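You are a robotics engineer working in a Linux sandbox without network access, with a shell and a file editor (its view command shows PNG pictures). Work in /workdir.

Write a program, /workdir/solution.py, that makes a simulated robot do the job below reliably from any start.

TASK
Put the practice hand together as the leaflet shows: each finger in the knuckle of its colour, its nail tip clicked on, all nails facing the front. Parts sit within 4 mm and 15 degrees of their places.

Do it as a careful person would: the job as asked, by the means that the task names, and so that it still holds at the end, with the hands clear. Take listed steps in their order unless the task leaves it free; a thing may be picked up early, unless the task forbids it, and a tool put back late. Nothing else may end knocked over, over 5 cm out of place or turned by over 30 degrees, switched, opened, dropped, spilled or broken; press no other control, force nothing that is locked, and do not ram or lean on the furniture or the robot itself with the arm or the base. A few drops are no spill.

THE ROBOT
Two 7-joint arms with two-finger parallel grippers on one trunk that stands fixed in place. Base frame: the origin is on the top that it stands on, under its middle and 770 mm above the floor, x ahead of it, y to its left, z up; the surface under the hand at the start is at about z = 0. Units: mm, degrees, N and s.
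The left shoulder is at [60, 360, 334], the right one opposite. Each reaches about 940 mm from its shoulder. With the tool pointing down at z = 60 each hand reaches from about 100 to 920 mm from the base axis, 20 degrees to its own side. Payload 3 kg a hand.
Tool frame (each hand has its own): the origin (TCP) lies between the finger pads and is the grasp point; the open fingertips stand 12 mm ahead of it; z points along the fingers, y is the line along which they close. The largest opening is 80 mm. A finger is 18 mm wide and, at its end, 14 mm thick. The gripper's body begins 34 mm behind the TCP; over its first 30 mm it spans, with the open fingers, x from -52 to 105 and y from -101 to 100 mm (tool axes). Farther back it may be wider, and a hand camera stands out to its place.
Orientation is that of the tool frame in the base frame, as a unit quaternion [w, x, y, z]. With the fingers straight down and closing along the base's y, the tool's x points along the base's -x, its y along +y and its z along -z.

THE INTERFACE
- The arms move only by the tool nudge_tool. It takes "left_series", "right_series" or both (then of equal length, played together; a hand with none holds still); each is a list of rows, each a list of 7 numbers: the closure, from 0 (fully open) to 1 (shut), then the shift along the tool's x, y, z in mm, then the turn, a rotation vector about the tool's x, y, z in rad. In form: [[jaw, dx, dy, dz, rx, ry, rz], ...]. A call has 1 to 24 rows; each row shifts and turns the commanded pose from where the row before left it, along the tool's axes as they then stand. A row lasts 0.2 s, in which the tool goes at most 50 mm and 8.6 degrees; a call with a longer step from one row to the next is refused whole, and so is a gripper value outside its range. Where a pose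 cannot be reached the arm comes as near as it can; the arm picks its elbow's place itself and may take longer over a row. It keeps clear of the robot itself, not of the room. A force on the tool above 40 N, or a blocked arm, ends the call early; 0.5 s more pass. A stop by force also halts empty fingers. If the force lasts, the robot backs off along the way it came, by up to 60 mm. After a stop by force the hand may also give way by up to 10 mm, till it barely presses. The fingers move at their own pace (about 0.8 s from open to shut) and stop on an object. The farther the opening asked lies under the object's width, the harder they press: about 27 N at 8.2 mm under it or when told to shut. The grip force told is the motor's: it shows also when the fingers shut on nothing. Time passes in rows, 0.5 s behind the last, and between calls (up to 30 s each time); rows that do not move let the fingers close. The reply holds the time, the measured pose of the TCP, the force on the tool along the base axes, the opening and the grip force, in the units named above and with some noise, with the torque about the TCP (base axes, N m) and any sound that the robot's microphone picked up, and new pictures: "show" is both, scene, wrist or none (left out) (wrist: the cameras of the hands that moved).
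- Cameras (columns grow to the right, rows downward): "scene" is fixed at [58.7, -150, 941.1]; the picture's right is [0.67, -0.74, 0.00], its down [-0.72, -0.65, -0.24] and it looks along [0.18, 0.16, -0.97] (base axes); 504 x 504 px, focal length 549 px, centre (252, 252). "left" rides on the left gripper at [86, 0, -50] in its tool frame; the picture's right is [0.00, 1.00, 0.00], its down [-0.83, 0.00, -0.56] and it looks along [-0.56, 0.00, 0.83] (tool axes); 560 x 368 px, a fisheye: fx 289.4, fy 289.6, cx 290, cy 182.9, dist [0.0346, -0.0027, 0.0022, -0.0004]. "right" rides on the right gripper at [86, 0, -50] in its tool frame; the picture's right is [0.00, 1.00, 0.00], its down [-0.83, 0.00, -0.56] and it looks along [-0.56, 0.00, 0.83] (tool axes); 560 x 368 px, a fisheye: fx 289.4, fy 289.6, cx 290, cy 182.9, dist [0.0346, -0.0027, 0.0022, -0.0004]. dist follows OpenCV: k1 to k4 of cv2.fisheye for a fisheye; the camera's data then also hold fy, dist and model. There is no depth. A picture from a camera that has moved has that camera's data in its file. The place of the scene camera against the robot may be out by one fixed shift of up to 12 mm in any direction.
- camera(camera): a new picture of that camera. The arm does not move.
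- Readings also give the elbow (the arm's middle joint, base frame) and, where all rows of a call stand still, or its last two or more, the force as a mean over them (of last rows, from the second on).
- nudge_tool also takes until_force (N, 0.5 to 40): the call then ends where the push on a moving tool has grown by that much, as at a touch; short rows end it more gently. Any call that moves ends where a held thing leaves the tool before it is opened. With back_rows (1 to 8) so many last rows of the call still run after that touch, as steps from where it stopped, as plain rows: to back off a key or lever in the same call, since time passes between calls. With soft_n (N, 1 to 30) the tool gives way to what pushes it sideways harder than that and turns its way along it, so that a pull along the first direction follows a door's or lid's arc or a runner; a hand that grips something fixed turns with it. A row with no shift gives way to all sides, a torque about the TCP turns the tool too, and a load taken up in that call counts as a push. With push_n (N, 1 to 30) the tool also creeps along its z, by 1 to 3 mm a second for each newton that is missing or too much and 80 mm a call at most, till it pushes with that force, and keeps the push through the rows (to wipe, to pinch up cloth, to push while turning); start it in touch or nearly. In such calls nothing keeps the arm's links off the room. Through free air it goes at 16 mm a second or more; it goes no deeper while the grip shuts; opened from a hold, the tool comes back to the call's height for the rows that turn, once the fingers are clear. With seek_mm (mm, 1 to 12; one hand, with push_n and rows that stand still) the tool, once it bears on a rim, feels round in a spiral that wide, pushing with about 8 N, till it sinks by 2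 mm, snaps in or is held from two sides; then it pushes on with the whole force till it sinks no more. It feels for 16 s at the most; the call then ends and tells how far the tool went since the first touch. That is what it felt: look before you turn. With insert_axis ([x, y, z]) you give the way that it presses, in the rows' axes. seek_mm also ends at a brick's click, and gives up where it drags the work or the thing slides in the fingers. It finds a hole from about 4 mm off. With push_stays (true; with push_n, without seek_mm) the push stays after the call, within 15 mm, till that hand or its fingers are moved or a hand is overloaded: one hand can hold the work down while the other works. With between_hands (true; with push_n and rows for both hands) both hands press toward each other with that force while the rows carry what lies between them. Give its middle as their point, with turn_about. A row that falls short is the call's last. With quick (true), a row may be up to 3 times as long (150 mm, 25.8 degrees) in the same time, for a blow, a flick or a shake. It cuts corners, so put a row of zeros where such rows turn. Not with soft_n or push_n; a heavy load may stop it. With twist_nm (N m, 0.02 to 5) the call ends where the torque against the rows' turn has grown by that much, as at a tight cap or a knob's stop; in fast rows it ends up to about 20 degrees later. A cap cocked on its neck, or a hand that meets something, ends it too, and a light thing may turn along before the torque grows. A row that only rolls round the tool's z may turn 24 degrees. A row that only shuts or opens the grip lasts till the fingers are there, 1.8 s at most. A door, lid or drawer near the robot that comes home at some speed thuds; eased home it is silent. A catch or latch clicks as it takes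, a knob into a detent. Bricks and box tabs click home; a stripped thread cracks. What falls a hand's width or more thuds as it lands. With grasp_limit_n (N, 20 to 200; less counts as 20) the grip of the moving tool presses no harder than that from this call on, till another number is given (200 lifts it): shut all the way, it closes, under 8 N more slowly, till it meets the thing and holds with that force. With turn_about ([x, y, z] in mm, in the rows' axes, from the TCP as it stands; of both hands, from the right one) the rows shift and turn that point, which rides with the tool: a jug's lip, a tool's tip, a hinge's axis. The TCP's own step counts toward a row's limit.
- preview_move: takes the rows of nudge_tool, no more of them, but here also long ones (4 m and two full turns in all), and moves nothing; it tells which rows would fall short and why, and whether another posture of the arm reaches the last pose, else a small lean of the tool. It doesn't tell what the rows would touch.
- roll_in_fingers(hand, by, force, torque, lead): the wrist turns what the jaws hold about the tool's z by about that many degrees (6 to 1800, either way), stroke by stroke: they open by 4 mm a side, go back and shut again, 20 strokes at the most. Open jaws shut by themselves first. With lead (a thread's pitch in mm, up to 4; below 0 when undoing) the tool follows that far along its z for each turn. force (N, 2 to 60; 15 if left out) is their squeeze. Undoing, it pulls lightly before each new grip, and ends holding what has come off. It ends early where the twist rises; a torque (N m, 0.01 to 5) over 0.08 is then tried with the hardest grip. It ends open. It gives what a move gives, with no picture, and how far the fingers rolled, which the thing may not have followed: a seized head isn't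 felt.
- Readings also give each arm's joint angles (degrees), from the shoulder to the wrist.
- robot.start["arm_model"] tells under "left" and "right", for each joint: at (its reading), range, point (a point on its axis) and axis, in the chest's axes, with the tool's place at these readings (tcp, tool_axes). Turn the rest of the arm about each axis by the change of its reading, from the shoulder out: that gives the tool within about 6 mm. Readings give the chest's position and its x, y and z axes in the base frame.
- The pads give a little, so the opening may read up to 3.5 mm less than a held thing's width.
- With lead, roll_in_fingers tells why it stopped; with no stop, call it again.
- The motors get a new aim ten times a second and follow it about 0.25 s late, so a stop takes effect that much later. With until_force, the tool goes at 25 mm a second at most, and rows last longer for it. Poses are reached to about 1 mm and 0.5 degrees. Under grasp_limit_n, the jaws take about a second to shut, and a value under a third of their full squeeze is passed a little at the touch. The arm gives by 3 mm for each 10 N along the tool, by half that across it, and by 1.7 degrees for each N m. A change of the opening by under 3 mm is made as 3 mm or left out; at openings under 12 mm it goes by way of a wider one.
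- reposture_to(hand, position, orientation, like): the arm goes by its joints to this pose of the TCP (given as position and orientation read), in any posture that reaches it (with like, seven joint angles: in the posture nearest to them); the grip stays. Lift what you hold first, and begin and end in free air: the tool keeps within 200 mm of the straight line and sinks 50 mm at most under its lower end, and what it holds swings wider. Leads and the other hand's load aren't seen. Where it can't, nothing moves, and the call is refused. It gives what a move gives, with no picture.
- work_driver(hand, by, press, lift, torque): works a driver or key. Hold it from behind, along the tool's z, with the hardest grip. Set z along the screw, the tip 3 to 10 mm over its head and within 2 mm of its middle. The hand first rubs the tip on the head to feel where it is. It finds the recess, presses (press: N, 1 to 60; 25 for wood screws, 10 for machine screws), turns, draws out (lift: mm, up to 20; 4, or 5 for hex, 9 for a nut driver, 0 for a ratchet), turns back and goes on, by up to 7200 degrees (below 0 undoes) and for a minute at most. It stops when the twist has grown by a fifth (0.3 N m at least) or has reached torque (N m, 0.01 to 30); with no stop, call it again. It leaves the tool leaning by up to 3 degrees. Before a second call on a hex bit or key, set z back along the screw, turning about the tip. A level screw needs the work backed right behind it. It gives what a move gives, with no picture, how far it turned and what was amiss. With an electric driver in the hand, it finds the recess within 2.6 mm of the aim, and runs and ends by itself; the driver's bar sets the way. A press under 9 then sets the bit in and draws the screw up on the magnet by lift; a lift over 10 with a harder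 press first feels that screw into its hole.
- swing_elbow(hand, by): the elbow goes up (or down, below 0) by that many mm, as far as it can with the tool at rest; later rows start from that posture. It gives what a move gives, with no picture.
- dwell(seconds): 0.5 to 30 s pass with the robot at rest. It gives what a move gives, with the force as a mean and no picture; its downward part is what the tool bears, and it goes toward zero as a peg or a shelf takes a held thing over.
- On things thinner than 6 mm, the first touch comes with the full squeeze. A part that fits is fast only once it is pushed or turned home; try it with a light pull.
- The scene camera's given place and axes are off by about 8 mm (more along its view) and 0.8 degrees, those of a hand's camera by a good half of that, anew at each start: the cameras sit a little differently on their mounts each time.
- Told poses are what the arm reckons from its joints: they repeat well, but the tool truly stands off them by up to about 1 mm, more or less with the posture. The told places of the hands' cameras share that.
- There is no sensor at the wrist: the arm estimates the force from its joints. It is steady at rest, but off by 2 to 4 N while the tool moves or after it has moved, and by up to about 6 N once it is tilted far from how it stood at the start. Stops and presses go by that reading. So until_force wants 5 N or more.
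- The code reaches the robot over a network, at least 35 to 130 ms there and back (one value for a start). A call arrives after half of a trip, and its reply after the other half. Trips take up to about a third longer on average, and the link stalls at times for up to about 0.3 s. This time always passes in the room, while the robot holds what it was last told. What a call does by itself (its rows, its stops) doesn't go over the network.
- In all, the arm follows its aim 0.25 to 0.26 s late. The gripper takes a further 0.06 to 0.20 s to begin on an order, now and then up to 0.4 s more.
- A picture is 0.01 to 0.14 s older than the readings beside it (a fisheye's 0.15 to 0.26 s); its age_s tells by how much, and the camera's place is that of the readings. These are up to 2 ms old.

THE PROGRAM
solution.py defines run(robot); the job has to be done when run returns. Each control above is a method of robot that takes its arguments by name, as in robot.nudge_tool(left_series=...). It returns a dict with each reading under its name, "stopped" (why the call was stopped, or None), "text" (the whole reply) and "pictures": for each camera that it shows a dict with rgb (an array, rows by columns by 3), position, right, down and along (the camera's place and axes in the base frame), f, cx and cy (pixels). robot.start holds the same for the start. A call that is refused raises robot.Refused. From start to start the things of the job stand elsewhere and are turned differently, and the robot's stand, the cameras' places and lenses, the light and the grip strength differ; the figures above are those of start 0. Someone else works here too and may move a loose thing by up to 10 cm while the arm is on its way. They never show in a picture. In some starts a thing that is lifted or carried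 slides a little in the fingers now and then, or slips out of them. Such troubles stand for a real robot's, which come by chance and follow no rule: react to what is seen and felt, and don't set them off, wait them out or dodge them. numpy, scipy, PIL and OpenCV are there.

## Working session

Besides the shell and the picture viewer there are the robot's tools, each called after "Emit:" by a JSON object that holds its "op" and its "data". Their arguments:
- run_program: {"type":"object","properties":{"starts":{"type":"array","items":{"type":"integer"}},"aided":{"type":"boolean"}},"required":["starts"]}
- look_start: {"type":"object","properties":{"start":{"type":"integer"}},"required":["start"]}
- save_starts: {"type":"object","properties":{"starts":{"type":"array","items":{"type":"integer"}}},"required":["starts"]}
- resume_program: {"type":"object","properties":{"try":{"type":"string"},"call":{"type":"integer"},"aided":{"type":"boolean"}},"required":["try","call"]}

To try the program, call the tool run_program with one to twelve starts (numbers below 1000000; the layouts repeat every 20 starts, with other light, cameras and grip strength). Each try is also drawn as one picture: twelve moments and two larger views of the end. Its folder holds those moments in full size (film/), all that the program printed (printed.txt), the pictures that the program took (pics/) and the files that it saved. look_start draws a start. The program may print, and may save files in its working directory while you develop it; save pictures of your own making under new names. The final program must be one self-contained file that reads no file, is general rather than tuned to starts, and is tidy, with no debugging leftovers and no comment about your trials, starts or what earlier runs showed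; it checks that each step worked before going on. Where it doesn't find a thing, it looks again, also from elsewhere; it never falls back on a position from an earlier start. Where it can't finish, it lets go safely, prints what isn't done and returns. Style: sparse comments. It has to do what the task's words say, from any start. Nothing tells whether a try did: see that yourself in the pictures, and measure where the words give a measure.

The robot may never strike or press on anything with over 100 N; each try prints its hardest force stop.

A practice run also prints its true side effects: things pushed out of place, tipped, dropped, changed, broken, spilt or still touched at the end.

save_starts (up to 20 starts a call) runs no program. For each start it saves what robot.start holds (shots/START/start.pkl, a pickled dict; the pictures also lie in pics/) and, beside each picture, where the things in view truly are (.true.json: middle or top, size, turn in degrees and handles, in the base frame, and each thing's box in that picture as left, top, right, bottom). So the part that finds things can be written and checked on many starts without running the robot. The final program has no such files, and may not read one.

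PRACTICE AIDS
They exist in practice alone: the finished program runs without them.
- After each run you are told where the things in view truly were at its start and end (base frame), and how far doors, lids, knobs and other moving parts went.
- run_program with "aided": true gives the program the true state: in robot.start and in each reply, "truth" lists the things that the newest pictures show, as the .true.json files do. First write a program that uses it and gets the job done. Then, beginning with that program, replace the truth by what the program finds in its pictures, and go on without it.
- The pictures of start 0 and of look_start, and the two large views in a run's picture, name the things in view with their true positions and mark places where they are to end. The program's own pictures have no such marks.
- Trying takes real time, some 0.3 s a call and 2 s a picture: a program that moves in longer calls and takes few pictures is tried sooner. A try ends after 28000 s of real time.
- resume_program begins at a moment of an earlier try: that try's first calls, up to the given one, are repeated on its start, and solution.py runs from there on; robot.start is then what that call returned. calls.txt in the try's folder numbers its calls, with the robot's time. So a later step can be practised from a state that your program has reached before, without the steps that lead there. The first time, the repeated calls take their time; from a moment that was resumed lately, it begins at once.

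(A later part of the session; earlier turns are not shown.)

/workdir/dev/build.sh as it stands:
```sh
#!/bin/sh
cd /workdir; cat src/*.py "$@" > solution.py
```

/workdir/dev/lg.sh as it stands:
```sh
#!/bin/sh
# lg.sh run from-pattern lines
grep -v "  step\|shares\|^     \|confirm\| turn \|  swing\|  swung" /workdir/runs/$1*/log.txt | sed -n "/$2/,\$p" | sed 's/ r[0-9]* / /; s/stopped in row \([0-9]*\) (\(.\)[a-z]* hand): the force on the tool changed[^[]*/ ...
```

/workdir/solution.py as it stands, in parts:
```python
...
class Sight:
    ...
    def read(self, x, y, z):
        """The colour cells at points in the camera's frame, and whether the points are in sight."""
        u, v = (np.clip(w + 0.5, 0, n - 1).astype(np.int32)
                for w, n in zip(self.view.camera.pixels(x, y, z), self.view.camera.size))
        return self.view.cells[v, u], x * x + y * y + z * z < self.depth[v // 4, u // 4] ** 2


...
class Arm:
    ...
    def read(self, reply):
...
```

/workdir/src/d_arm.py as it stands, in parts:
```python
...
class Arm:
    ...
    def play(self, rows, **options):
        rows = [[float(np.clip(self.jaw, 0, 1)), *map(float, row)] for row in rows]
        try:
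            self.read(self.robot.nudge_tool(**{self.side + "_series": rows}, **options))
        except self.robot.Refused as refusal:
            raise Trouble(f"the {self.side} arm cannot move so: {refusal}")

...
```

```bash
cd /workdir && sh dev/build.sh dev/dbg.py && python3 -c "import ast;ast.parse(open('solution.py').read())"
```

```text
(no output)
```

Emit:
{"op": "run_program", "data": {"starts": [40,41,42,43,44,45,46,47,48,49,50,51]}}

```text
start 40: the program ran to its end; ended at 857 s after 549 calls; force stops 0; side effects: none; picture: runs/033_start40/film.png
truly, at the start (base frame, mm): practice hand middle [256.0, 20.0, 66.0], turned -91.0 degrees; practice thumb middle [354.0, 272.0, 29.0], turned -91.0 degrees; practice index finger middle [329.0, 164.0, 40.0], turned -123.0 degrees; practice middle finger middle [284.0, 260.0, 45.0], turned -95.0 degrees; practice ring finger middle [341.0, 218.0, 42.0], turned -78.0 degrees; practice little finger middle [272.0, 205.0, 34.0], turned -113.0 degrees; red nail tip middle [249.0, -212.0, 31.0], turned -118.0 degrees; yellow nail tip middle [287.0, -240.0, 20.0], turned 167.0 degrees; green nail tip middle [245.0, -278.0, 21.0], turned -127.0 degrees; blue nail tip middle [318.0, -201.0, 31.0], turned -111.0 degrees; purple nail tip middle [293.0, -308.0, 31.0], turned -89.0 degrees; practice hand leaflet middle [597.0, -126.0, 133.0], turned -103.0 degrees; nail tip board middle [277.0, -248.0, 9.0], turned -103.0 degrees; finger block middle [312.0, 225.0, 10.0], turned -103.0 degrees
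truly, at the end (base frame, mm): practice hand middle [256.0, 20.0, 66.0], turned -91.0 degrees; practice thumb middle [258.0, 91.0, 98.0], turned -92.0 degrees; practice index finger middle [257.0, 59.0, 147.0], turned -91.0 degrees; practice middle finger middle [256.0, 32.0, 156.0], turned -90.0 degrees; practice ring finger middle [256.0, 4.0, 150.0], turned -91.0 degrees; practice little finger middle [255.0, -23.0, 133.0], turned -91.0 degrees; red nail tip middle [258.0, 110.0, 125.0], turned -90.0 degrees; yellow nail tip middle [257.0, 64.0, 191.0], turned -94.0 degrees; green nail tip middle [256.0, 32.0, 206.0], turned -93.0 degrees; blue nail tip middle [255.0, 0.0, 197.0], turned -88.0 degrees; purple nail tip middle [254.0, -35.0, 170.0], turned -90.0 degrees
the middle nail tip is not seen in its place
the practice hand is complete

start 41: the program ran to its end; ended at 709 s after 467 calls; force stops 0; side effects: none; picture: runs/033_start41/film.png
truly, at the start (base frame, mm): practice hand middle [244.0, -8.0, 66.0], turned -105.0 degrees; practice thumb middle [346.0, 368.0, 10.0], turned -1.0 degrees; practice index finger middle [329.0, 174.0, 40.0], turned -112.0 degrees; practice middle finger middle [267.0, 259.0, 45.0], turned -84.0 degrees; practice ring finger middle [331.0, 229.0, 42.0], turned -67.0 degrees; practice little finger middle [265.0, 203.0, 34.0], turned -102.0 degrees; red nail tip middle [222.0, -195.0, 31.0], turned -102.0 degrees; yellow nail tip middle [288.0, -220.0, 31.0], turned -77.0 degrees; green nail tip middle [225.0, -251.0, 31.0], turned -65.0 degrees; blue nail tip middle [286.0, -165.0, 31.0], turned -95.0 degrees; purple nail tip middle [291.0, -275.0, 31.0], turned -73.0 degrees;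 practice hand leaflet middle [614.0, -90.0, 133.0], turned -93.0 degrees; nail tip board middle [259.0, -221.0, 9.0], turned -87.0 degrees
truly, at the end (base frame, mm): practice hand middle [242.0, -8.0, 66.0], turned -105.0 degrees; practice thumb middle [261.0, 60.0, 98.0], turned -105.0 degrees; practice index finger middle [253.0, 30.0, 147.0], turned -105.0 degrees; practice middle finger middle [245.0, 2.0, 156.0], turned -105.0 degrees; practice ring finger middle [239.0, -24.0, 150.0], turned -105.0 degrees; practice little finger middle [231.0, -49.0, 133.0], turned -105.0 degrees; red nail tip middle [265.0, 79.0, 125.0], turned -105.0 degrees; yellow nail tip middle [254.0, 35.0, 191.0], turned -103.0 degrees; green nail tip middle [245.0, 3.0, 206.0], turned -106.0 degrees; blue nail tip middle [237.0, -27.0, 197.0], turned -103.0 degrees; purple nail tip middle [227.0, -61.0, 170.0], turned -108.0 degrees
the practice hand is complete

start 42: the program ran to its end; ended at 776 s after 508 calls; force stops 0; side effects: none; picture: runs/033_start42/film.png
truly, at the start (base frame, mm): practice hand middle [274.0, 33.0, 66.0], turned -82.0 degrees; practice thumb middle [300.0, 366.0, 10.0], turned -178.0 degrees; practice index finger middle [325.0, 171.0, 40.0], turned -110.0 degrees; practice middle finger middle [260.0, 254.0, 45.0], turned -82.0 degrees; practice ring finger middle [325.0, 226.0, 42.0], turned -65.0 degrees; practice little finger middle [260.0, 198.0, 34.0], turned -100.0 degrees; red nail tip middle [251.0, -215.0, 21.0], turned 150.0 degrees; yellow nail tip middle [324.0, -235.0, 31.0], turned -81.0 degrees; green nail tip middle [259.0, -262.0, 31.0], turned -69.0 degrees; blue nail tip middle [325.0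, -180.0, 31.0], turned -99.0 degrees; purple nail tip middle [323.0, -290.0, 31.0], turned -77.0 degrees; practice hand leaflet middle [598.0, -145.0, 133.0], turned -107.0 degrees; nail tip board middle [295.0, -234.0, 9.0], turned -91.0 degrees
truly, at the end (base frame, mm): practice hand middle [274.0, 33.0, 66.0], turned -82.0 degrees; practice thumb middle [263.0, 103.0, 98.0], turned -82.0 degrees; practice index finger middle [268.0, 72.0, 147.0], turned -82.0 degrees; practice middle finger middle [272.0, 45.0, 156.0], turned -82.0 degrees; practice ring finger middle [276.0, 18.0, 150.0], turned -82.0 degrees; practice little finger middle [280.0, -8.0, 133.0], turned -82.0 degrees; red nail tip middle [260.0, 123.0, 125.0], turned -90.0 degrees; yellow nail tip middle [267.0, 77.0, 192.0], turned -79.0 degrees; green nail tip middle [272.0, 45.0, 206.0], turned -81.0 degrees; blue nail tip middle [276.0, 14.0, 197.0], turned -81.0 degrees; purple nail tip middle [281.0, -17.0, 170.0], turned -81.0 degrees
the practice hand is complete

start 43: the program ran to its end; ended at 908 s after 559 calls; force stops 0; side effects: none; picture: runs/033_start43/film.png
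truly, at the start (base frame, mm): practice hand middle [243.0, 23.0, 66.0], turned -126.0 degrees; practice thumb middle [364.0, 286.0, 29.0], turned -96.0 degrees; practice index finger middle [329.0, 182.0, 40.0], turned -128.0 degrees; practice middle finger middle [293.0, 281.0, 45.0], turned -100.0 degrees; practice ring finger middle [346.0, 234.0, 42.0], turned -83.0 degrees; practice little finger middle [276.0, 228.0, 34.0], turned -118.0 degrees; red nail tip middle [236.0, -219.0, 31.0], turned -110.0 degrees; yellow nail tip middle [298.0, -253.0, 31.0], turned -85.0 degrees; green nail tip middle [231.0, -275.0, 31.0], turned -73.0 degrees; blue nail tip middle [280.0, -206.0, 20.0], turned -79.0 degrees; purple nail tip middle [293.0, -308.0, 31.0], turned -81.0 degrees; practice hand leaflet middle [615.0, -128.0, 133.0], turned -83.0 degrees; nail tip board middle [269.0, -251.0, 9.0], turned -95.0 degrees
truly, at the end (base frame, mm): practice hand middle [238.0, 14.0, 66.0], turned -126.0 degrees; practice thumb middle [279.0, 71.0, 98.0], turned -127.0 degrees; practice index finger middle [261.0, 46.0, 147.0], turned -126.0 degrees; practice middle finger middle [245.0, 23.0, 156.0], turned -126.0 degrees; practice ring finger middle [229.0, 1.0, 150.0], turned -121.0 degrees; practice little finger middle [213.0, -20.0, 133.0], turned -126.0 degrees; red nail tip middle [291.0, 87.0, 125.0], turned -136.0 degrees; yellow nail tip middle [264.0, 50.0, 192.0], turned -123.0 degrees; green nail tip middle [244.0, 24.0, 206.0], turned -126.0 degrees; blue nail tip middle [226.0, -2.0, 197.0], turned -121.0 degrees; purple nail tip middle [205.0, -30.0, 170.0], turned -125.0 degrees
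the place of the index nail tip is not where it was
no part that is due can be found and reached
the practice hand is complete

start 44: the program ran to its end; ended at 1125 s after 731 calls; force stops 0; side effects: none; picture: runs/033_start44/film.png
truly, at the start (base frame, mm): practice hand middle [335.0, 29.0, 66.0], turned -117.0 degrees; practice thumb middle [392.0, 302.0, 10.0], turned -83.0 degrees; practice index finger middle [317.0, 182.0, 40.0], turned -103.0 degrees; practice middle finger middle [243.0, 256.0, 45.0], turned -75.0 degrees; practice ring finger middle [311.0, 236.0, 42.0], turned -58.0 degrees; practice little finger middle [250.0, 200.0, 34.0], turned -93.0 degrees; red nail tip middle [228.0, -239.0, 31.0], turned -91.0 degrees; yellow nail tip middle [298.0, -250.0, 31.0], turned -66.0 degrees; green nail tip middle [253.0, -283.0, 21.0], turned -106.0 degrees; blue nail tip middle [284.0, -197.0, 31.0], turned -84.0 degrees; purple nail tip middle [311.0, -304.0, 31.0], turned -62.0 degrees; practice hand leaflet middle [616.0, -79.0, 133.0], turned -100.0 degrees; nail tip board middle [269.0, -257.0, 9.0], turned -76.0 degrees
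truly, at the end (base frame, mm): practice hand middle [335.0, 29.0, 66.0], turned -117.0 degrees; practice thumb middle [367.0, 92.0, 98.0], turned -117.0 degrees; practice index finger middle [352.0, 64.0, 147.0], turned -117.0 degrees; practice middle finger middle [340.0, 40.0, 156.0], turned -119.0 degrees; practice ring finger middle [328.0, 15.0, 150.0], turned -115.0 degrees; practice little finger middle [316.0, -8.0, 133.0], turned -117.0 degrees; red nail tip middle [376.0, 110.0, 125.0], turned -118.0 degrees; yellow nail tip middle [355.0, 69.0, 192.0], turned -115.0 degrees; green nail tip middle [340.0, 40.0, 206.0], turned -120.0 degrees; blue nail tip middle [325.0, 12.0, 197.0], turned -113.0 degrees; purple nail tip middle [311.0, -16.0, 170.0], turned -116.0 degrees
no part that is due can be found and reached
the practice hand is complete

start 45: the program ran to its end; ended at 1452 s after 847 calls; force stops 0; side effects: none; picture: runs/033_start45/film.png
truly, at the start (base frame, mm): practice hand middle [315.0, -30.0, 66.0], turned 22.0 degrees; practice thumb middle [239.0, 356.0, 10.0], turned 6.0 degrees; practice index finger middle [340.0, 175.0, 40.0], turned -102.0 degrees; practice middle finger middle [263.0, 248.0, 45.0], turned -74.0 degrees; practice ring finger middle [332.0, 229.0, 42.0], turned -57.0 degrees; practice little finger middle [272.0, 192.0, 34.0], turned -92.0 degrees; red nail tip middle [230.0, -245.0, 31.0], turned -81.0 degrees; yellow nail tip middle [301.0, -244.0, 31.0], turned -56.0 degrees; green nail tip middle [252.0, -276.0, 21.0], turned -129.0 degrees; blue nail tip middle [279.0, -194.0, 31.0], turned -74.0 degrees; purple nail tip middle [308.0, -294.0, 20.0], turned 151.0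 degrees; practice hand leaflet middle [602.0, -42.0, 133.0], turned -72.0 degrees; finger block middle [302.0, 225.0, 10.0], turned -81.0 degrees; nail tip board middle [274.0, -256.0, 9.0], turned -66.0 degrees
truly, at the end (base frame, mm): practice hand middle [310.0, -33.0, 66.0], turned 20.0 degrees; practice thumb middle [244.0, -57.0, 98.0], turned 20.0 degrees; practice index finger middle [274.0, -46.0, 147.0], turned 20.0 degrees; practice middle finger middle [300.0, -36.0, 156.0], turned 20.0 degrees; practice ring finger middle [326.0, -27.0, 150.0], turned 20.0 degrees; practice little finger middle [349.0, -18.0, 133.0], turned 21.0 degrees; red nail tip middle [226.0, -64.0, 125.0], turned 20.0 degrees; yellow nail tip middle [269.0, -48.0, 192.0], turned 19.0 degrees; green nail tip middle [300.0, -36.0, 206.0], turned 17.0 degrees; blue nail tip middle [329.0, -26.0, 197.0], turned 21.0 degrees; purple nail tip middle [358.0, -15.0, 170.0], turned 17.0 degrees
the middle nail tip slipped out
the practice hand is complete

start 46: the program ran to its end; ended at 844 s after 537 calls; force stops 0; side effects: none; picture: runs/033_start46/film.png
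truly, at the start (base frame, mm): practice hand middle [260.0, -5.0, 66.0], turned -175.0 degrees; practice thumb middle [380.0, 227.0, 10.0], turned -89.0 degrees; practice index finger middle [305.0, 180.0, 40.0], turned -111.0 degrees; practice middle finger middle [242.0, 264.0, 45.0], turned -83.0 degrees; practice ring finger middle [306.0, 235.0, 42.0], turned -66.0 degrees; practice little finger middle [241.0, 208.0, 34.0], turned -101.0 degrees; red nail tip middle [255.0, -217.0, 31.0], turned -105.0 degrees; yellow nail tip middle [320.0, -246.0, 31.0], turned -80.0 degrees; green nail tip middle [240.0, -265.0, 21.0], turned -32.0 degrees; blue nail tip middle [320.0, -191.0, 31.0], turned -98.0 degrees; purple nail tip middle [303.0, -296.0, 20.0], turned 19.0 degrees; practice hand leaflet middle [601.0, -87.0, 133.0], turned -108.0 degrees; nail tip board middle [290.0, -246.0, 9.0], turned -90.0 degrees; finger block middle [276.0, 235.0, 10.0], turned -91.0 degrees
truly, at the end (base frame, mm): practice hand middle [260.0, -5.0, 66.0], turned -175.0 degrees; practice thumb middle [330.0, 1.0, 98.0], turned -175.0 degrees; practice index finger middle [299.0, -1.0, 147.0], turned -176.0 degrees; practice middle finger middle [271.0, -4.0, 156.0], turned -177.0 degrees; practice ring finger middle [245.0, -6.0, 150.0], turned -175.0 degrees; practice little finger middle [219.0, -8.0, 133.0], turned -175.0 degrees; red nail tip middle [350.0, 3.0, 125.0], turned -172.0 degrees; yellow nail tip middle [305.0, 0.0, 192.0], turned -173.0 degrees; green nail tip middle [271.0, -3.0, 206.0], turned -172.0 degrees; blue nail tip middle [241.0, -6.0, 197.0], turned -173.0 degrees; purple nail tip middle [209.0, -8.0, 170.0], turned -176.0 degrees
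the place of the thumb nail tip is not where it was
the practice hand is complete

start 47: the program ran to its end; ended at 965 s after 603 calls; force stops 0; side effects: none; picture: runs/033_start47/film.png
truly, at the start (base frame, mm): practice hand middle [230.0, -21.0, 66.0], turned -105.0 degrees; practice thumb middle [170.0, 171.0, 24.0], turned 26.0 degrees; practice index finger middle [301.0, 178.0, 40.0], turned -117.0 degrees; practice middle finger middle [247.0, 268.0, 45.0], turned -89.0 degrees; practice ring finger middle [308.0, 232.0, 42.0], turned -72.0 degrees; practice little finger middle [240.0, 213.0, 34.0], turned -107.0 degrees; red nail tip middle [201.0, -216.0, 31.0], turned -100.0 degrees; yellow nail tip middle [271.0, -222.0, 20.0], turned -126.0 degrees; green nail tip middle [193.0, -254.0, 21.0], turned -102.0 degrees; blue nail tip middle [263.0, -184.0, 31.0], turned -93.0 degrees; purple nail tip middle [272.0, -294.0, 31.0], turned -71.0 degrees; practice hand leaflet middle [527.0, -162.0, 133.0], turned -79.0 degrees; hair roller middle [300.0, -754.0, 133.0], turned -180.0 degrees; nail tip board middle [238.0, -241.0, 9.0], turned -85.0 degrees; hair roller middle [250.0, -754.0, 133.0], turned -180.0 degrees
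truly, at the end (base frame, mm): practice hand middle [230.0, -21.0, 66.0], turned -105.0 degrees; practice thumb middle [248.0, 47.0, 98.0], turned -105.0 degrees; practice index finger middle [240.0, 16.0, 147.0], turned -108.0 degrees; practice middle finger middle [233.0, -11.0, 156.0], turned -106.0 degrees; practice ring finger middle [225.0, -36.0, 150.0], turned -105.0 degrees; practice little finger middle [219.0, -61.0, 133.0], turned -105.0 degrees; red nail tip middle [253.0, 66.0, 125.0], turned -103.0 degrees; yellow nail tip middle [241.0, 21.0, 192.0], turned -114.0 degrees; green nail tip middle [232.0, -11.0, 206.0], turned -108.0 degrees; blue nail tip middle [224.0, -40.0, 197.0], turned -103.0 degrees; purple nail tip middle [216.0, -70.0, 170.0], turned -105.0 degrees
truly, parts that move: white drawer unit top drawer slides from 0 (shut) to 250 (open) mm: 0 at the start, 0 to 0 on the way, 0 at the end; sand satin eyeshadow palette lid turns from 0 (shut) to 115 (open) degrees: -0 at the start, -0 to -0 on the way, -0 at the end
the right arm was stopped: stopped in row 2 (right hand): the arm was blocked (arm near the robot's body); the commanded pose is now the measured one
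the practice hand is complete

start 48: the program ran to its end; ended at 1188 s after 720 calls; force stops 0; side effects: none; picture: runs/033_start48/film.png
truly, at the start (base frame, mm): practice hand middle [271.0, -33.0, 66.0], turned -93.0 degrees; practice thumb middle [212.0, 362.0, 10.0], turned 180.0 degrees; practice index finger middle [341.0, 171.0, 40.0], turned -105.0 degrees; practice middle finger middle [269.0, 249.0, 45.0], turned -77.0 degrees; practice ring finger middle [336.0, 226.0, 42.0], turned -60.0 degrees; practice little finger middle [274.0, 193.0, 34.0], turned -95.0 degrees; red nail tip middle [228.0, -207.0, 21.0], turned -153.0 degrees; yellow nail tip middle [301.0, -235.0, 31.0], turned -86.0 degrees; green nail tip middle [234.0, -257.0, 31.0], turned -74.0 degrees; blue nail tip middle [301.0, -196.0, 20.0], turned 20.0 degrees; purple nail tip middle [282.0, -280.0, 20.0], turned -28.0 degrees; practice hand leaflet middle [621.0, -55.0, 133.0], turned -89.0 degrees; nail tip board middle [272.0, -232.0, 9.0], turned -96.0 degrees
truly, at the end (base frame, mm): practice hand middle [273.0, -32.0, 66.0], turned -92.0 degrees; practice thumb middle [276.0, 38.0, 98.0], turned -93.0 degrees; practice index finger middle [275.0, 7.0, 147.0], turned -92.0 degrees; practice middle finger middle [274.0, -21.0, 156.0], turned -92.0 degrees; practice ring finger middle [272.0, -48.0, 150.0], turned -92.0 degrees; practice little finger middle [272.0, -74.0, 133.0], turned -92.0 degrees; red nail tip middle [277.0, 58.0, 125.0], turned -94.0 degrees; yellow nail tip middle [275.0, 12.0, 192.0], turned -91.0 degrees; green nail tip middle [274.0, -21.0, 206.0], turned -90.0 degrees; blue nail tip middle [272.0, -52.0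, 197.0], turned -94.0 degrees; purple nail tip middle [271.0, -83.0, 171.0], turned -90.0 degrees
the thumb finger slipped out
the practice hand is complete

start 49: the program ran to its end; ended at 681 s after 456 calls; force stops 0; side effects: none; picture: runs/033_start49/film.png
truly, at the start (base frame, mm): practice hand middle [298.0, -32.0, 66.0], turned -77.0 degrees; practice thumb middle [300.0, 321.0, 24.0], turned -90.0 degrees; practice index finger middle [344.0, 165.0, 40.0], turned -114.0 degrees; practice middle finger middle [284.0, 252.0, 45.0], turned -86.0 degrees; practice ring finger middle [347.0, 219.0, 42.0], turned -69.0 degrees; practice little finger middle [280.0, 196.0, 34.0], turned -104.0 degrees; red nail tip middle [235.0, -195.0, 21.0], turned 98.0 degrees; yellow nail tip middle [313.0, -248.0, 31.0], turned -86.0 degrees; green nail tip middle [246.0, -269.0, 31.0], turned -74.0 degrees; blue nail tip middle [319.0, -193.0, 31.0], turned -104.0 degrees; purple nail tip middle [308.0, -302.0, 31.0], turned -82.0 degrees; practice hand leaflet middle [644.0, -112.0, 133.0], turned -103.0 degrees; nail tip board middle [284.0, -245.0, 9.0], turned -96.0 degrees; finger block middle [317.0, 221.0, 10.0], turned -94.0 degrees
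truly, at the end (base frame, mm): practice hand middle [298.0, -32.0, 66.0], turned -77.0 degrees; practice thumb middle [282.0, 36.0, 98.0], turned -77.0 degrees; practice index finger middle [289.0, 6.0, 147.0], turned -77.0 degrees; practice middle finger middle [295.0, -21.0, 156.0], turned -77.0 degrees; practice ring finger middle [302.0, -48.0, 150.0], turned -77.0 degrees; practice little finger middle [307.0, -73.0, 133.0], turned -77.0 degrees; red nail tip middle [278.0, 56.0, 125.0], turned -77.0 degrees; yellow nail tip middle [288.0, 11.0, 191.0], turned -76.0 degrees; green nail tip middle [295.0, -21.0, 206.0], turned -76.0 degrees; blue nail tip middle [302.0, -52.0, 197.0], turned -78.0 degrees; purple nail tip middle [309.0, -82.0, 170.0], turned -78.0 degrees
the practice hand is complete

start 50: the program ran to its end; ended at 695 s after 467 calls; force stops 0; side effects: none; picture: runs/033_start50/film.png
truly, at the start (base frame, mm): practice hand middle [321.0, 0.0, 66.0], turned -36.0 degrees; practice thumb middle [370.0, 234.0, 24.0], turned -131.0 degrees; practice index finger middle [282.0, 186.0, 40.0], turned -120.0 degrees; practice middle finger middle [232.0, 279.0, 45.0], turned -92.0 degrees; practice ring finger middle [291.0, 240.0, 42.0], turned -75.0 degrees; practice little finger middle [222.0, 224.0, 34.0], turned -110.0 degrees; red nail tip middle [245.0, -201.0, 31.0], turned -112.0 degrees; yellow nail tip middle [307.0, -236.0, 31.0], turned -87.0 degrees; green nail tip middle [239.0, -257.0, 31.0], turned -75.0 degrees; blue nail tip middle [293.0, -182.0, 20.0], turned -31.0 degrees; purple nail tip middle [300.0, -291.0, 31.0], turned -83.0 degrees; practice hand leaflet middle [637.0, -162.0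, 133.0], turned -79.0 degrees; nail tip board middle [277.0, -233.0, 9.0], turned -97.0 degrees
truly, at the end (base frame, mm): practice hand middle [321.0, 0.0, 66.0], turned -36.0 degrees; practice thumb middle [265.0, 41.0, 98.0], turned -36.0 degrees; practice index finger middle [290.0, 22.0, 147.0], turned -37.0 degrees; practice middle finger middle [312.0, 6.0, 156.0], turned -40.0 degrees; practice ring finger middle [334.0, -10.0, 150.0], turned -36.0 degrees; practice little finger middle [355.0, -25.0, 133.0], turned -36.0 degrees; red nail tip middle [248.0, 52.0, 125.0], turned -33.0 degrees; yellow nail tip middle [286.0, 25.0, 192.0], turned -33.0 degrees; green nail tip middle [312.0, 6.0, 206.0], turned -47.0 degrees; blue nail tip middle [338.0, -13.0, 197.0], turned -39.0 degrees; purple nail tip middle [362.0, -31.0, 170.0], turned -33.0 degrees
the practice hand is complete

start 51: the program ran to its end; ended at 894 s after 548 calls; force stops 0; side effects: none; picture: runs/033_start51/film.png
truly, at the start (base frame, mm): practice hand middle [282.0, 3.0, 66.0], turned -135.0 degrees; practice thumb middle [367.0, 146.0, 24.0], turned -51.0 degrees; practice index finger middle [299.0, 186.0, 40.0], turned -109.0 degrees; practice middle finger middle [232.0, 267.0, 45.0], turned -81.0 degrees; practice ring finger middle [297.0, 241.0, 42.0], turned -64.0 degrees; practice little finger middle [233.0, 211.0, 34.0], turned -99.0 degrees; red nail tip middle [232.0, -188.0, 21.0], turned -17.0 degrees; yellow nail tip middle [310.0, -214.0, 31.0], turned -85.0 degrees; green nail tip middle [243.0, -237.0, 31.0], turned -73.0 degrees; blue nail tip middle [315.0, -160.0, 31.0], turned -103.0 degrees; purple nail tip middle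 [306.0, -269.0, 31.0], turned -81.0 degrees; practice hand leaflet middle [576.0, -169.0, 133.0], turned -101.0 degrees; nail tip board middle [281.0, -212.0, 9.0], turned -95.0 degrees
truly, at the end (base frame, mm): practice hand middle [282.0, 4.0, 66.0], turned -133.0 degrees; practice thumb middle [330.0, 56.0, 98.0], turned -133.0 degrees; practice index finger middle [309.0, 32.0, 147.0], turned -128.0 degrees; practice middle finger middle [290.0, 12.0, 156.0], turned -133.0 degrees; practice ring finger middle [271.0, -8.0, 150.0], turned -132.0 degrees; practice little finger middle [253.0, -27.0, 133.0], turned -133.0 degrees; red nail tip middle [343.0, 70.0, 125.0], turned -136.0 degrees; yellow nail tip middle [312.0, 37.0, 192.0], turned -127.0 degrees; green nail tip middle [290.0, 13.0, 206.0], turned -130.0 degrees; blue nail tip middle [268.0, -11.0, 197.0], turned -135.0 degrees; purple nail tip middle [244.0, -36.0, 170.0], turned -132.0 degrees
the left arm was stopped: stopped in row 10 (left hand): the force on the tool changed by as much as was asked; the commanded pose now lies on the row's line, as far along as the tool got
the practice hand is complete
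```

```bash
cd /workdir; for s in 40 41 42 43 44 45 46 47 48 49 50 51; do echo "$s: refused $(grep -c '!refused' runs/033_start$s/log.txt) wild $(grep -c '!wild' runs/033_start$s/log.txt) seek $(grep -c 'it sank\|felt\|seek' runs/033_start$s/log.txt) downs $(grep -c ' down ' runs/033_start$s/log.txt) real $(tail -1 runs/033_start$s/log.txt | cut -d' ' -f3)"; grep "trouble" runs/033_start$s/log.txt | cut -c1-220; done
```

```text
40: refused 1 wild 0 seek 0 downs 10 real r795
c407 t617 r607 trouble#96 the middle nail tip is not seen in its place @ assemble:1529 step:1543 insert:1684
41: refused 0 wild 0 seek 1 downs 10 real r698
42: refused 1 wild 0 seek 0 downs 10 real r763
43: refused 0 wild 0 seek 1 downs 10 real r831
c264 t449 r403 trouble#51 the place of the index nail tip is not where it was @ assemble:1529 step:1543 insert:1665
c445 t722 r688 trouble#101 no part that is due can be found and reached @ assemble:1529 step:1557
44: refused 0 wild 0 seek 0 downs 10 real r1017
c418 t673 r636 trouble#41 no part that is due can be found and reached @ assemble:1529 step:1557
45: refused 0 wild 0 seek 1 downs 13 real r1282
c450 t812 r809 trouble#90 the middle nail tip slipped out @ assemble:1529 step:1543 hand_over:1630 take_over:1138 travel:1068 go:915 line:903 play:894 read:878
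46: refused 0 wild 0 seek 0 downs 10 real r806
c353 t561 r527 trouble#77 the place of the thumb nail tip is not where it was @ assemble:1529 step:1543 insert:1665
47: refused 0 wild 0 seek 0 downs 10 real r902
c347 t557 r540 trouble#71 the right arm was stopped: stopped in row 2 (right hand): the arm was blocked (arm near the robot's body); the commanded pose is now the measured one @ assemble:1529 step:1552 fetch:1576 grip:15
48: refused 0 wild 0 seek 0 downs 14 real r1102
c289 t508 r493 trouble#42 the thumb finger slipped out @ assemble:1529 step:1543 insert:1660 take_over:1138 travel:1073 <genexpr>:1073 swing:937 read:878
49: refused 0 wild 0 seek 0 downs 10 real r637
50: refused 1 wild 0 seek 1 downs 10 real r653
51: refused 0 wild 0 seek 1 downs 10 real r820
c402 t643 r619 trouble#95 the left arm was stopped: stopped in row 10 (left hand): the force on the tool changed by as much as was asked; the commanded pose now lies on the row's line, as far along as the tool got @ asse
```

Emit:
{"op": "run_program", "data": {"starts": [52,53,54,55,56,57,58,59]}}

```text
start 52: the program ran to its end; ended at 750 s after 480 calls; force stops 0; side effects: none; picture: runs/034_start52/film.png
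truly, at the start (base frame, mm): practice hand middle [244.0, 12.0, 66.0], turned -161.0 degrees; practice thumb middle [313.0, 376.0, 10.0], turned -5.0 degrees; practice index finger middle [325.0, 171.0, 40.0], turned -110.0 degrees; practice middle finger middle [260.0, 254.0, 45.0], turned -82.0 degrees; practice ring finger middle [325.0, 226.0, 42.0], turned -65.0 degrees; practice little finger middle [260.0, 198.0, 34.0], turned -100.0 degrees; red nail tip middle [249.0, -212.0, 31.0], turned -107.0 degrees; yellow nail tip middle [313.0, -242.0, 31.0], turned -82.0 degrees; green nail tip middle [236.0, -252.0, 21.0], turned 6.0 degrees; blue nail tip middle [315.0, -187.0, 31.0], turned -100.0 degrees; purple nail tip middle [312.0, -297.0, 31.0], turned -78.0 degrees; practice hand leaflet middle [570.0, -171.0, 133.0], turned -82.0 degrees; hair roller middle [350.0, -754.0, 133.0], turned -180.0 degrees; finger block middle [295.0, 226.0, 10.0], turned -90.0 degrees
truly, at the end (base frame, mm): practice hand middle [248.0, 12.0, 66.0], turned -161.0 degrees; practice thumb middle [314.0, 35.0, 98.0], turned -161.0 degrees; practice index finger middle [284.0, 25.0, 147.0], turned -161.0 degrees; practice middle finger middle [258.0, 16.0, 156.0], turned -162.0 degrees; practice ring finger middle [232.0, 7.0, 150.0], turned -161.0 degrees; practice little finger middle [208.0, -1.0, 133.0], turned -161.0 degrees; red nail tip middle [333.0, 41.0, 125.0], turned -159.0 degrees; yellow nail tip middle [289.0, 27.0, 191.0], turned -159.0 degrees; green nail tip middle [258.0, 16.0, 206.0], turned -163.0 degrees; blue nail tip middle [228.0, 6.0, 197.0], turned -159.0 degrees; purple nail tip middle [199.0, -4.0, 170.0], turned -160.0 degrees
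the practice hand is complete

start 53: the program ran to its end; ended at 637 s after 439 calls; force stops 0; side effects: none; picture: runs/034_start53/film.png
truly, at the start (base frame, mm): practice hand middle [285.0, -7.0, 66.0], turned -132.0 degrees; practice thumb middle [369.0, 236.0, 24.0], turned 37.0 degrees; practice index finger middle [279.0, 187.0, 40.0], turned -122.0 degrees; practice middle finger middle [232.0, 281.0, 45.0], turned -94.0 degrees; practice ring finger middle [290.0, 241.0, 42.0], turned -77.0 degrees; practice little finger middle [220.0, 226.0, 34.0], turned -112.0 degrees; red nail tip middle [244.0, -206.0, 31.0], turned -99.0 degrees; yellow nail tip middle [311.0, -227.0, 31.0], turned -74.0 degrees; green nail tip middle [249.0, -262.0, 31.0], turned -62.0 degrees; blue nail tip middle [306.0, -173.0, 31.0], turned -92.0 degrees; purple nail tip middle [317.0, -282.0, 31.0], turned -70.0 degrees; practice hand leaflet middle [603.0, -128.0, 133.0], turned -98.0 degrees; nail tip board middle [282.0, -230.0, 9.0], turned -84.0 degrees
truly, at the end (base frame, mm): practice hand middle [285.0, -7.0, 66.0], turned -132.0 degrees; practice thumb middle [331.0, 45.0, 98.0], turned -131.0 degrees; practice index finger middle [310.0, 22.0, 147.0], turned -133.0 degrees; practice middle finger middle [292.0, 1.0, 156.0], turned -135.0 degrees; practice ring finger middle [274.0, -20.0, 150.0], turned -131.0 degrees; practice little finger middle [257.0, -38.0, 133.0], turned -132.0 degrees; red nail tip middle [344.0, 61.0, 125.0], turned -129.0 degrees; yellow nail tip middle [314.0, 26.0, 192.0], turned -130.0 degrees; green nail tip middle [292.0, 1.0, 206.0], turned -132.0 degrees; blue nail tip middle [271.0,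 -23.0, 197.0], turned -131.0 degrees; purple nail tip middle [251.0, -45.0, 170.0], turned -132.0 degrees
the practice hand is complete

start 54: the program ran to its end; ended at 1112 s after 692 calls; force stops 0; side effects: wj thumb tip is still touched; picture: runs/034_start54/film.png
truly, at the start (base frame, mm): practice hand middle [271.0, -7.0, 66.0], turned -37.0 degrees; practice thumb middle [354.0, 296.0, 29.0], turned -73.0 degrees; practice index finger middle [362.0, 186.0, 40.0], turned -105.0 degrees; practice middle finger middle [291.0, 264.0, 45.0], turned -77.0 degrees; practice ring finger middle [358.0, 241.0, 42.0], turned -60.0 degrees; practice little finger middle [295.0, 208.0, 34.0], turned -95.0 degrees; red nail tip middle [221.0, -181.0, 21.0], turned -49.0 degrees; yellow nail tip middle [305.0, -216.0, 31.0], turned -85.0 degrees; green nail tip middle [238.0, -238.0, 31.0], turned -73.0 degrees; blue nail tip middle [310.0, -161.0, 31.0], turned -103.0 degrees; purple nail tip middle [283.0, -263.0, 20.0], turned -49.0 degrees; practice hand leaflet middle [639.0, -92.0, 133.0], turned -79.0 degrees; nail tip board middle [276.0, -213.0, 9.0], turned -95.0 degrees; finger block middle [328.0, 239.0, 10.0], turned -85.0 degrees
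truly, at the end (base frame, mm): practice hand middle [271.0, -5.0, 66.0], turned -36.0 degrees; practice thumb middle [215.0, 36.0, 98.0], turned -34.0 degrees; practice index finger middle [240.0, 17.0, 147.0], turned -36.0 degrees; practice middle finger middle [262.0, 2.0, 156.0], turned -36.0 degrees; practice ring finger middle [284.0, -15.0, 150.0], turned -36.0 degrees; practice little finger middle [305.0, -30.0, 133.0], turned -31.0 degrees; red nail tip middle [490.0, 572.0, 546.0], turned -27.0 degrees; yellow nail tip middle [236.0, 20.0, 192.0], turned -33.0 degrees; green nail tip middle [262.0, 1.0, 206.0], turned -34.0 degrees; blue nail tip middle [287.0, -17.0, 197.0], turned -36.0 degrees; purple nail tip middle [312.0, -35.0, 170.0], turned -37.0 degrees
the thumb nail tip is not well between the jaws
the thumb nail tip is not well between the jaws
the left arm finds no clear way
the left arm finds no clear way
the left arm finds no clear way
too many troubles

start 55: the program ran to its end; ended at 871 s after 552 calls; force stops 0; side effects: none; picture: runs/034_start55/film.png
truly, at the start (base frame, mm): practice hand middle [266.0, -24.0, 66.0], turned -101.0 degrees; practice thumb middle [319.0, 289.0, 29.0], turned -84.0 degrees; practice index finger middle [309.0, 179.0, 40.0], turned -116.0 degrees; practice middle finger middle [252.0, 268.0, 45.0], turned -88.0 degrees; practice ring finger middle [314.0, 234.0, 42.0], turned -71.0 degrees; practice little finger middle [246.0, 213.0, 34.0], turned -106.0 degrees; red nail tip middle [241.0, -198.0, 21.0], turned -123.0 degrees; yellow nail tip middle [314.0, -240.0, 31.0], turned -73.0 degrees; green nail tip middle [253.0, -276.0, 31.0], turned -61.0 degrees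; blue nail tip middle [288.0, -122.0, 8.0], turned 90.0 degrees; purple nail tip middle [338.0, -302.0, 20.0], turned 41.0 degrees; practice hand leaflet middle [620.0, -84.0, 133.0], turned -103.0 degrees; nail tip board middle [285.0, -244.0, 9.0], turned -83.0 degrees
truly, at the end (base frame, mm): practice hand middle [266.0, -24.0, 66.0], turned -103.0 degrees; practice thumb middle [281.0, 45.0, 98.0], turned -103.0 degrees; practice index finger middle [274.0, 14.0, 147.0], turned -103.0 degrees; practice middle finger middle [268.0, -13.0, 156.0], turned -104.0 degrees; practice ring finger middle [262.0, -40.0, 150.0], turned -103.0 degrees; practice little finger middle [256.0, -65.0, 133.0], turned -103.0 degrees; red nail tip middle [285.0, 64.0, 125.0], turned -105.0 degrees; yellow nail tip middle [275.0, 19.0, 191.0], turned -101.0 degrees; green nail tip middle [268.0, -13.0, 206.0], turned -103.0 degrees; blue nail tip middle [261.0, -44.0, 197.0], turned -100.0 degrees; purple nail tip middle [254.0, -74.0, 170.0], turned -99.0 degrees
the practice hand is complete

start 56: the program ran to its end; ended at 700 s after 486 calls; force stops 0; side effects: none; picture: runs/034_start56/film.png
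truly, at the start (base frame, mm): practice hand middle [300.0, -34.0, 66.0], turned -78.0 degrees; practice thumb middle [331.0, 261.0, 29.0], turned -90.0 degrees; practice index finger middle [308.0, 153.0, 40.0], turned -122.0 degrees; practice middle finger middle [262.0, 248.0, 45.0], turned -94.0 degrees; practice ring finger middle [320.0, 207.0, 42.0], turned -77.0 degrees; practice little finger middle [250.0, 193.0, 34.0], turned -112.0 degrees; red nail tip middle [238.0, -201.0, 31.0], turned -103.0 degrees; yellow nail tip middle [302.0, -240.0, 20.0], turned 98.0 degrees; green nail tip middle [241.0, -285.0, 21.0], turned -98.0 degrees; blue nail tip middle [302.0, -172.0, 31.0], turned -96.0 degrees; purple nail tip middle [306.0, -282.0, 31.0], turned -74.0 degrees; practice hand leaflet middle [579.0, -136.0, 133.0], turned -72.0 degrees; nail tip board middle [274.0, -228.0, 9.0], turned -88.0 degrees
truly, at the end (base frame, mm): practice hand middle [300.0, -34.0, 66.0], turned -78.0 degrees; practice thumb middle [286.0, 35.0, 98.0], turned -78.0 degrees; practice index finger middle [292.0, 4.0, 147.0], turned -77.0 degrees; practice middle finger middle [298.0, -23.0, 156.0], turned -78.0 degrees; practice ring finger middle [303.0, -50.0, 150.0], turned -78.0 degrees; practice little finger middle [308.0, -75.0, 133.0], turned -79.0 degrees; red nail tip middle [282.0, 54.0, 125.0], turned -76.0 degrees; yellow nail tip middle [291.0, 9.0, 192.0], turned -74.0 degrees; green nail tip middle [297.0, -23.0, 206.0], turned -77.0 degrees; blue nail tip middle [304.0, -54.0, 197.0], turned -78.0 degrees; purple nail tip middle [310.0, -84.0, 170.0], turned -77.0 degrees
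the practice hand is complete

start 57: the program ran to its end; ended at 959 s after 602 calls; force stops 0; side effects: none; picture: runs/034_start57/film.png
truly, at the start (base frame, mm): practice hand middle [277.0, 11.0, 66.0], turned -77.0 degrees; practice thumb middle [172.0, 297.0, 10.0], turned -98.0 degrees; practice index finger middle [327.0, 167.0, 40.0], turned -109.0 degrees; practice middle finger middle [260.0, 249.0, 45.0], turned -81.0 degrees; practice ring finger middle [325.0, 222.0, 42.0], turned -64.0 degrees; practice little finger middle [261.0, 193.0, 34.0], turned -99.0 degrees; red nail tip middle [223.0, -211.0, 21.0], turned 160.0 degrees; yellow nail tip middle [294.0, -235.0, 20.0], turned 110.0 degrees; green nail tip middle [239.0, -273.0, 31.0], turned -72.0 degrees; blue nail tip middle [310.0, -195.0, 31.0], turned -102.0 degrees; purple nail tip middle [302.0, -305.0, 31.0], turned -80.0 degrees; practice hand leaflet middle [650.0, -88.0, 133.0], turned -82.0 degrees; finger block middle [296.0, 222.0, 10.0], turned -89.0 degrees; nail tip board middle [276.0, -248.0, 9.0], turned -94.0 degrees
truly, at the end (base frame, mm): practice hand middle [277.0, 2.0, 66.0], turned -77.0 degrees; practice thumb middle [261.0, 71.0, 98.0], turned -77.0 degrees; practice index finger middle [268.0, 40.0, 147.0], turned -77.0 degrees; practice middle finger middle [275.0, 13.0, 156.0], turned -77.0 degrees; practice ring finger middle [281.0, -14.0, 150.0], turned -77.0 degrees; practice little finger middle [287.0, -39.0, 133.0], turned -77.0 degrees; red nail tip middle [256.0, 90.0, 125.0], turned -82.0 degrees; yellow nail tip middle [267.0, 45.0, 192.0], turned -77.0 degrees; green nail tip middle [274.0, 13.0, 206.0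], turned -77.0 degrees; blue nail tip middle [282.0, -18.0, 197.0], turned -75.0 degrees; purple nail tip middle [289.0, -48.0, 170.0], turned -76.0 degrees
the place of the middle nail tip is not where it was
the practice hand is complete

start 58: the program ran to its end; ended at 686 s after 452 calls; force stops 0; side effects: none; picture: runs/034_start58/film.png
truly, at the start (base frame, mm): practice hand middle [264.0, -2.0, 66.0], turned -79.0 degrees; practice thumb middle [358.0, 278.0, 29.0], turned -75.0 degrees; practice index finger middle [362.0, 168.0, 40.0], turned -107.0 degrees; practice middle finger middle [294.0, 248.0, 45.0], turned -79.0 degrees; practice ring finger middle [360.0, 223.0, 42.0], turned -62.0 degrees; practice little finger middle [296.0, 192.0, 34.0], turned -97.0 degrees; red nail tip middle [230.0, -197.0, 31.0], turned -110.0 degrees; yellow nail tip middle [292.0, -231.0, 31.0], turned -85.0 degrees; green nail tip middle [226.0, -237.0, 21.0], turned -101.0 degrees; blue nail tip middle [297.0, -176.0, 31.0], turned -103.0 degrees; purple nail tip middle [287.0, -286.0, 31.0], turned -81.0 degrees; practice hand leaflet middle [592.0, -79.0, 133.0], turned -96.0 degrees
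truly, at the end (base frame, mm): practice hand middle [264.0, -2.0, 66.0], turned -79.0 degrees; practice thumb middle [250.0, 67.0, 98.0], turned -79.0 degrees; practice index finger middle [257.0, 36.0, 147.0], turned -79.0 degrees; practice middle finger middle [261.0, 9.0, 156.0], turned -78.0 degrees; practice ring finger middle [267.0, -18.0, 150.0], turned -78.0 degrees; practice little finger middle [272.0, -43.0, 133.0], turned -79.0 degrees; red nail tip middle [246.0, 86.0, 125.0], turned -76.0 degrees; yellow nail tip middle [255.0, 41.0, 191.0], turned -77.0 degrees; green nail tip middle [261.0, 9.0, 206.0], turned -82.0 degrees; blue nail tip middle [267.0, -22.0, 197.0], turned -76.0 degrees; purple nail tip middle [273.0, -52.0, 170.0], turned -79.0 degrees
the practice hand is complete

start 59: the program ran to its end; ended at 816 s after 520 calls; force stops 0; side effects: none; picture: runs/034_start59/film.png
truly, at the start (base frame, mm): practice hand middle [307.0, -30.0, 66.0], turned -108.0 degrees; practice thumb middle [200.0, 182.0, 10.0], turned 87.0 degrees; practice index finger middle [327.0, 180.0, 40.0], turned -112.0 degrees; practice middle finger middle [265.0, 265.0, 45.0], turned -84.0 degrees; practice ring finger middle [329.0, 235.0, 42.0], turned -67.0 degrees; practice little finger middle [263.0, 209.0, 34.0], turned -102.0 degrees; red nail tip middle [253.0, -200.0, 31.0], turned -106.0 degrees; yellow nail tip middle [318.0, -229.0, 31.0], turned -81.0 degrees; green nail tip middle [252.0, -256.0, 31.0], turned -69.0 degrees; blue nail tip middle [329.0, -186.0, 20.0], turned -49.0 degrees; purple nail tip middle [331.0, -268.0, 20.0], turned -78.0 degrees; practice hand leaflet middle [607.0, -130.0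, 133.0], turned -100.0 degrees; nail tip board middle [288.0, -229.0, 9.0], turned -91.0 degrees
truly, at the end (base frame, mm): practice hand middle [306.0, -30.0, 66.0], turned -108.0 degrees; practice thumb middle [328.0, 37.0, 98.0], turned -108.0 degrees; practice index finger middle [318.0, 7.0, 147.0], turned -108.0 degrees; practice middle finger middle [310.0, -20.0, 156.0], turned -108.0 degrees; practice ring finger middle [301.0, -46.0, 150.0], turned -108.0 degrees; practice little finger middle [293.0, -70.0, 133.0], turned -103.0 degrees; red nail tip middle [334.0, 56.0, 125.0], turned -107.0 degrees; yellow nail tip middle [320.0, 12.0, 192.0], turned -105.0 degrees; green nail tip middle [310.0, -20.0, 206.0], turned -107.0 degrees; blue nail tip middle [300.0, -49.0, 197.0], turned -110.0 degrees; purple nail tip middle [290.0, -79.0, 170.0], turned -104.0 degrees
the practice hand is complete
```

```bash
cd /workdir; cp solution.py dev/sol_034.py; grep "trouble" runs/034_start5*/log.txt | cut -c1-260; sh dev/lg.sh 034_start54 'fetch thumb nail' 70 170
```

```text
runs/034_start54/log.txt:c431 t649 r562 trouble#97 the thumb nail tip is not well between the jaws @ assemble:1529 step:1552 fetch:1576 grip:1589
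runs/034_start54/log.txt:c516 t800 r672 trouble#100 the thumb nail tip is not well between the jaws @ assemble:1529 step:1552 fetch:1576 grip:1589
runs/034_start54/log.txt:c620 t971 r807 trouble#106 the left arm finds no clear way @ assemble:1529 step:1543 insert:1660 take_over:1138 travel:1071 joint_path:1103
runs/034_start54/log.txt:c655 t1042 r879 trouble#108 the left arm finds no clear way @ assemble:1529 step:1543 insert:1660 take_over:1138 travel:1071 joint_path:1103
runs/034_start54/log.txt:c692 t1112 r944 trouble#110 the left arm finds no clear way @ assemble:1529 step:1543 insert:1660 take_over:1138 travel:1071 joint_path:1103
runs/034_start57/log.txt:c342 t576 r502 trouble#55 the place of the middle nail tip is not where it was @ assemble:1529 step:1543 insert:1665
c420 t626 fetch thumb nail tip right 5.89 False
c427 t643 fit#96 thumb nail tip 0.85 [ 0.74 -0.1 -0.79 0.37 -2.21 1.5 ]
c431 t649 grip -19.00 [ 0.44 -0.06 25.85] [ 0.3 -0.2 -1.6]
c431 t649 trouble#97 the thumb nail tip is not well between the jaws @ assemble:1529 step:1552 fetch:1576 grip:1589
c461 t702 bases ['nail tip board', 'practice hand', 'finger block']
c461 t702 either way [np.float32(25796.227), np.float32(-14933.734)]
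c461 t702 bases met 0.65
c502 t768 calibrated 0.79 [array([ -1.49, -4.85, -10.86, -0.09, 0.01, -0.07]), array([ 1.41, 1.93, 3.3 , 0.35, -0.12, 0.13])]
c502 t768 parts 1 1 0
c502 t768 survey#98 
c502 t768 fetch thumb nail tip right 6.56 False
c512 t794 fit#99 thumb nail tip 0.84 [ 0.7 -0.13 -0.47 0.18 -1.66 2.15]
c516 t800 grip -19.00 [ 0.6 0.19 25.77] [ 1.9 -0.5 0.2]
c516 t800 trouble#100 the thumb nail tip is not well between the jaws @ assemble:1529 step:1552 fetch:1576 grip:1589
c544 t846 bases ['nail tip board', 'finger block', 'practice hand']
c544 t846 either way [np.float32(23525.918), np.float32(-15825.793)]
c544 t846 bases met 0.62
c581 t907 calibrated 0.80 [array([ -1.64, -5.59, -10.88, -0.24, 0.04, -0.02]), array([ 1.74, 0.77, 3.48, 0.19, -0.21, 0.12])]
c581 t907 parts 1 1 0
c581 t907 survey#101 
c581 t907 fetch thumb nail tip right 6.50 False
c590 t932 fit#102 thumb nail tip 0.86 [-0.17 -0.47 -0.98 0.4 -1.09 -0.19]
c594 t938 grip -1.50 [-0.46 -0.05 -0.35] [ 1.5 -0.3 -0.2]
c598 t942 load#103 thumb nail tip 0.80 [-0.15 0.07 0.61 -0.07 -0.39 -0.08]
c598 t942 handover thumb nail tip 3.70 [400.07 -7.18 270.71] [400. 17.32 287.32]
c609 t957 fit#104 thumb nail tip 0.75 [-0.85 -0.14 0.4 -0.09 1.45 0.34]
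c613 t962 grip -0.30 [-0.06 0.38 0.36] [-0.4 0.6 1.8]
c617 t966 load#105 thumb nail tip 0.74 [ 0.17 0.55 0.14 0.01 -0.27 -0.25]
c620 t971 trouble#106 the left arm finds no clear way @ assemble:1529 step:1543 insert:1660 take_over:1138 travel:1071 joint_path:1103
c647 t1024 bases ['nail tip board', 'finger block', 'practice hand']
c647 t1024 either way [np.float32(22112.39), np.float32(-10725.652)]
c647 t1024 bases met 0.72
c654 t1037 calibrated 0.82 [array([ -1.64, -5.59, -10.88, -0.24, 0.04, -0.02]), array([ 1.54, 1.26, 2.91, 0.28, -0.14, 0.01])]
c654 t1037 survey#107 
c655 t1042 trouble#108 the left arm finds no clear way @ assemble:1529 step:1543 insert:1660 take_over:1138 travel:1071 joint_path:1103
c681 t1090 bases ['nail tip board', 'finger block', 'practice hand']
c681 t1090 either way [np.float32(22035.555), np.float32(-15956.18)]
c681 t1090 bases met 0.68
c690 t1107 calibrated 0.81 [array([ -1.64, -5.59, -10.88, -0.24, 0.04, -0.02]), array([ 1.93, 1.9 , 2.85, 0.33, -0.18, -0.01])]
c690 t1107 survey#109 
c692 t1112 trouble#110 the left arm finds no clear way @ assemble:1529 step:1543 insert:1660 take_over:1138 travel:1071 joint_path:1103
c692 t1112 end
```

```bash
cd /workdir && sed -n '/c420 t626/,/trouble#97/p' runs/034_start54/log.txt | cut -c1-200; sed -n '428,433p' runs/034_start54/calls.txt | cut -c1-400; ls runs/034_start54 | grep -v "^s[0-9]"
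```

```text
c420 t626 r550 fetch thumb nail tip right 5.89 False
c420 t626 r550   swing [  95.  -57.  -45.  160.  -32.   81. -147.] [ 39. -38. -35.  12. -47.  29. -60.]
c421 t631 r552   swung [ 1. -1. -1. -0. -1.  1.  1.]
c424 t632 r554 shares thumb nail tip 0.83 0.79
c427 t643 r559 fit#96 thumb nail tip 0.85 [ 0.74 -0.1  -0.79  0.37 -2.21  1.5 ]
c428 t644 r560   step [-0.32  0.16 31.64  0.03  0.01  0.24] [-0.32  0.18]
c429 t645 r560   step [ 0.44 -0.06 25.85  0.09  0.16  0.24] [ 0.36 -0.02]
c431 t649 r562 grip -19.00 [ 0.44 -0.06 25.85] [ 0.3 -0.2 -1.6]
c431 t649 r562 trouble#97 the thumb nail tip is not well between the jaws @ assemble:1529 step:1552 fetch:1576 grip:1589
428 644.0 s nudge_tool
429 645.3 s nudge_tool
430 647.9 s nudge_tool
431 649.3 s nudge_tool
432 651.2 s nudge_tool
433 652.5 s nudge_tool
calls.txt
data.pkl
film
film.png
log.txt
pics
printed.txt
solution.py
```

```bash
cd /workdir && cat > dev/e27.py <<'EOF'
FROM = ('034_start54', 96)
def SETUP(job):
    def work():
        arm = job.arms[1]
        print(arm.text[:1500], file=_LOG)
        print(arm.robot.preview_move(right_series=[[arm.jaw, 0, 0, 3, 0, 0, 0]] * 9)['text'][:900], file=_LOG)
        arm.play([[0, 0, 2.9, 0, 0, 0]] * 9 + [[0] * 6], until_force=8)
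        print(arm.text[:1800], file=_LOG)
    job.work = work
EOF
sh dev/build.sh dev/dbg.py dev/e27.py
```

```text
(no output)
```

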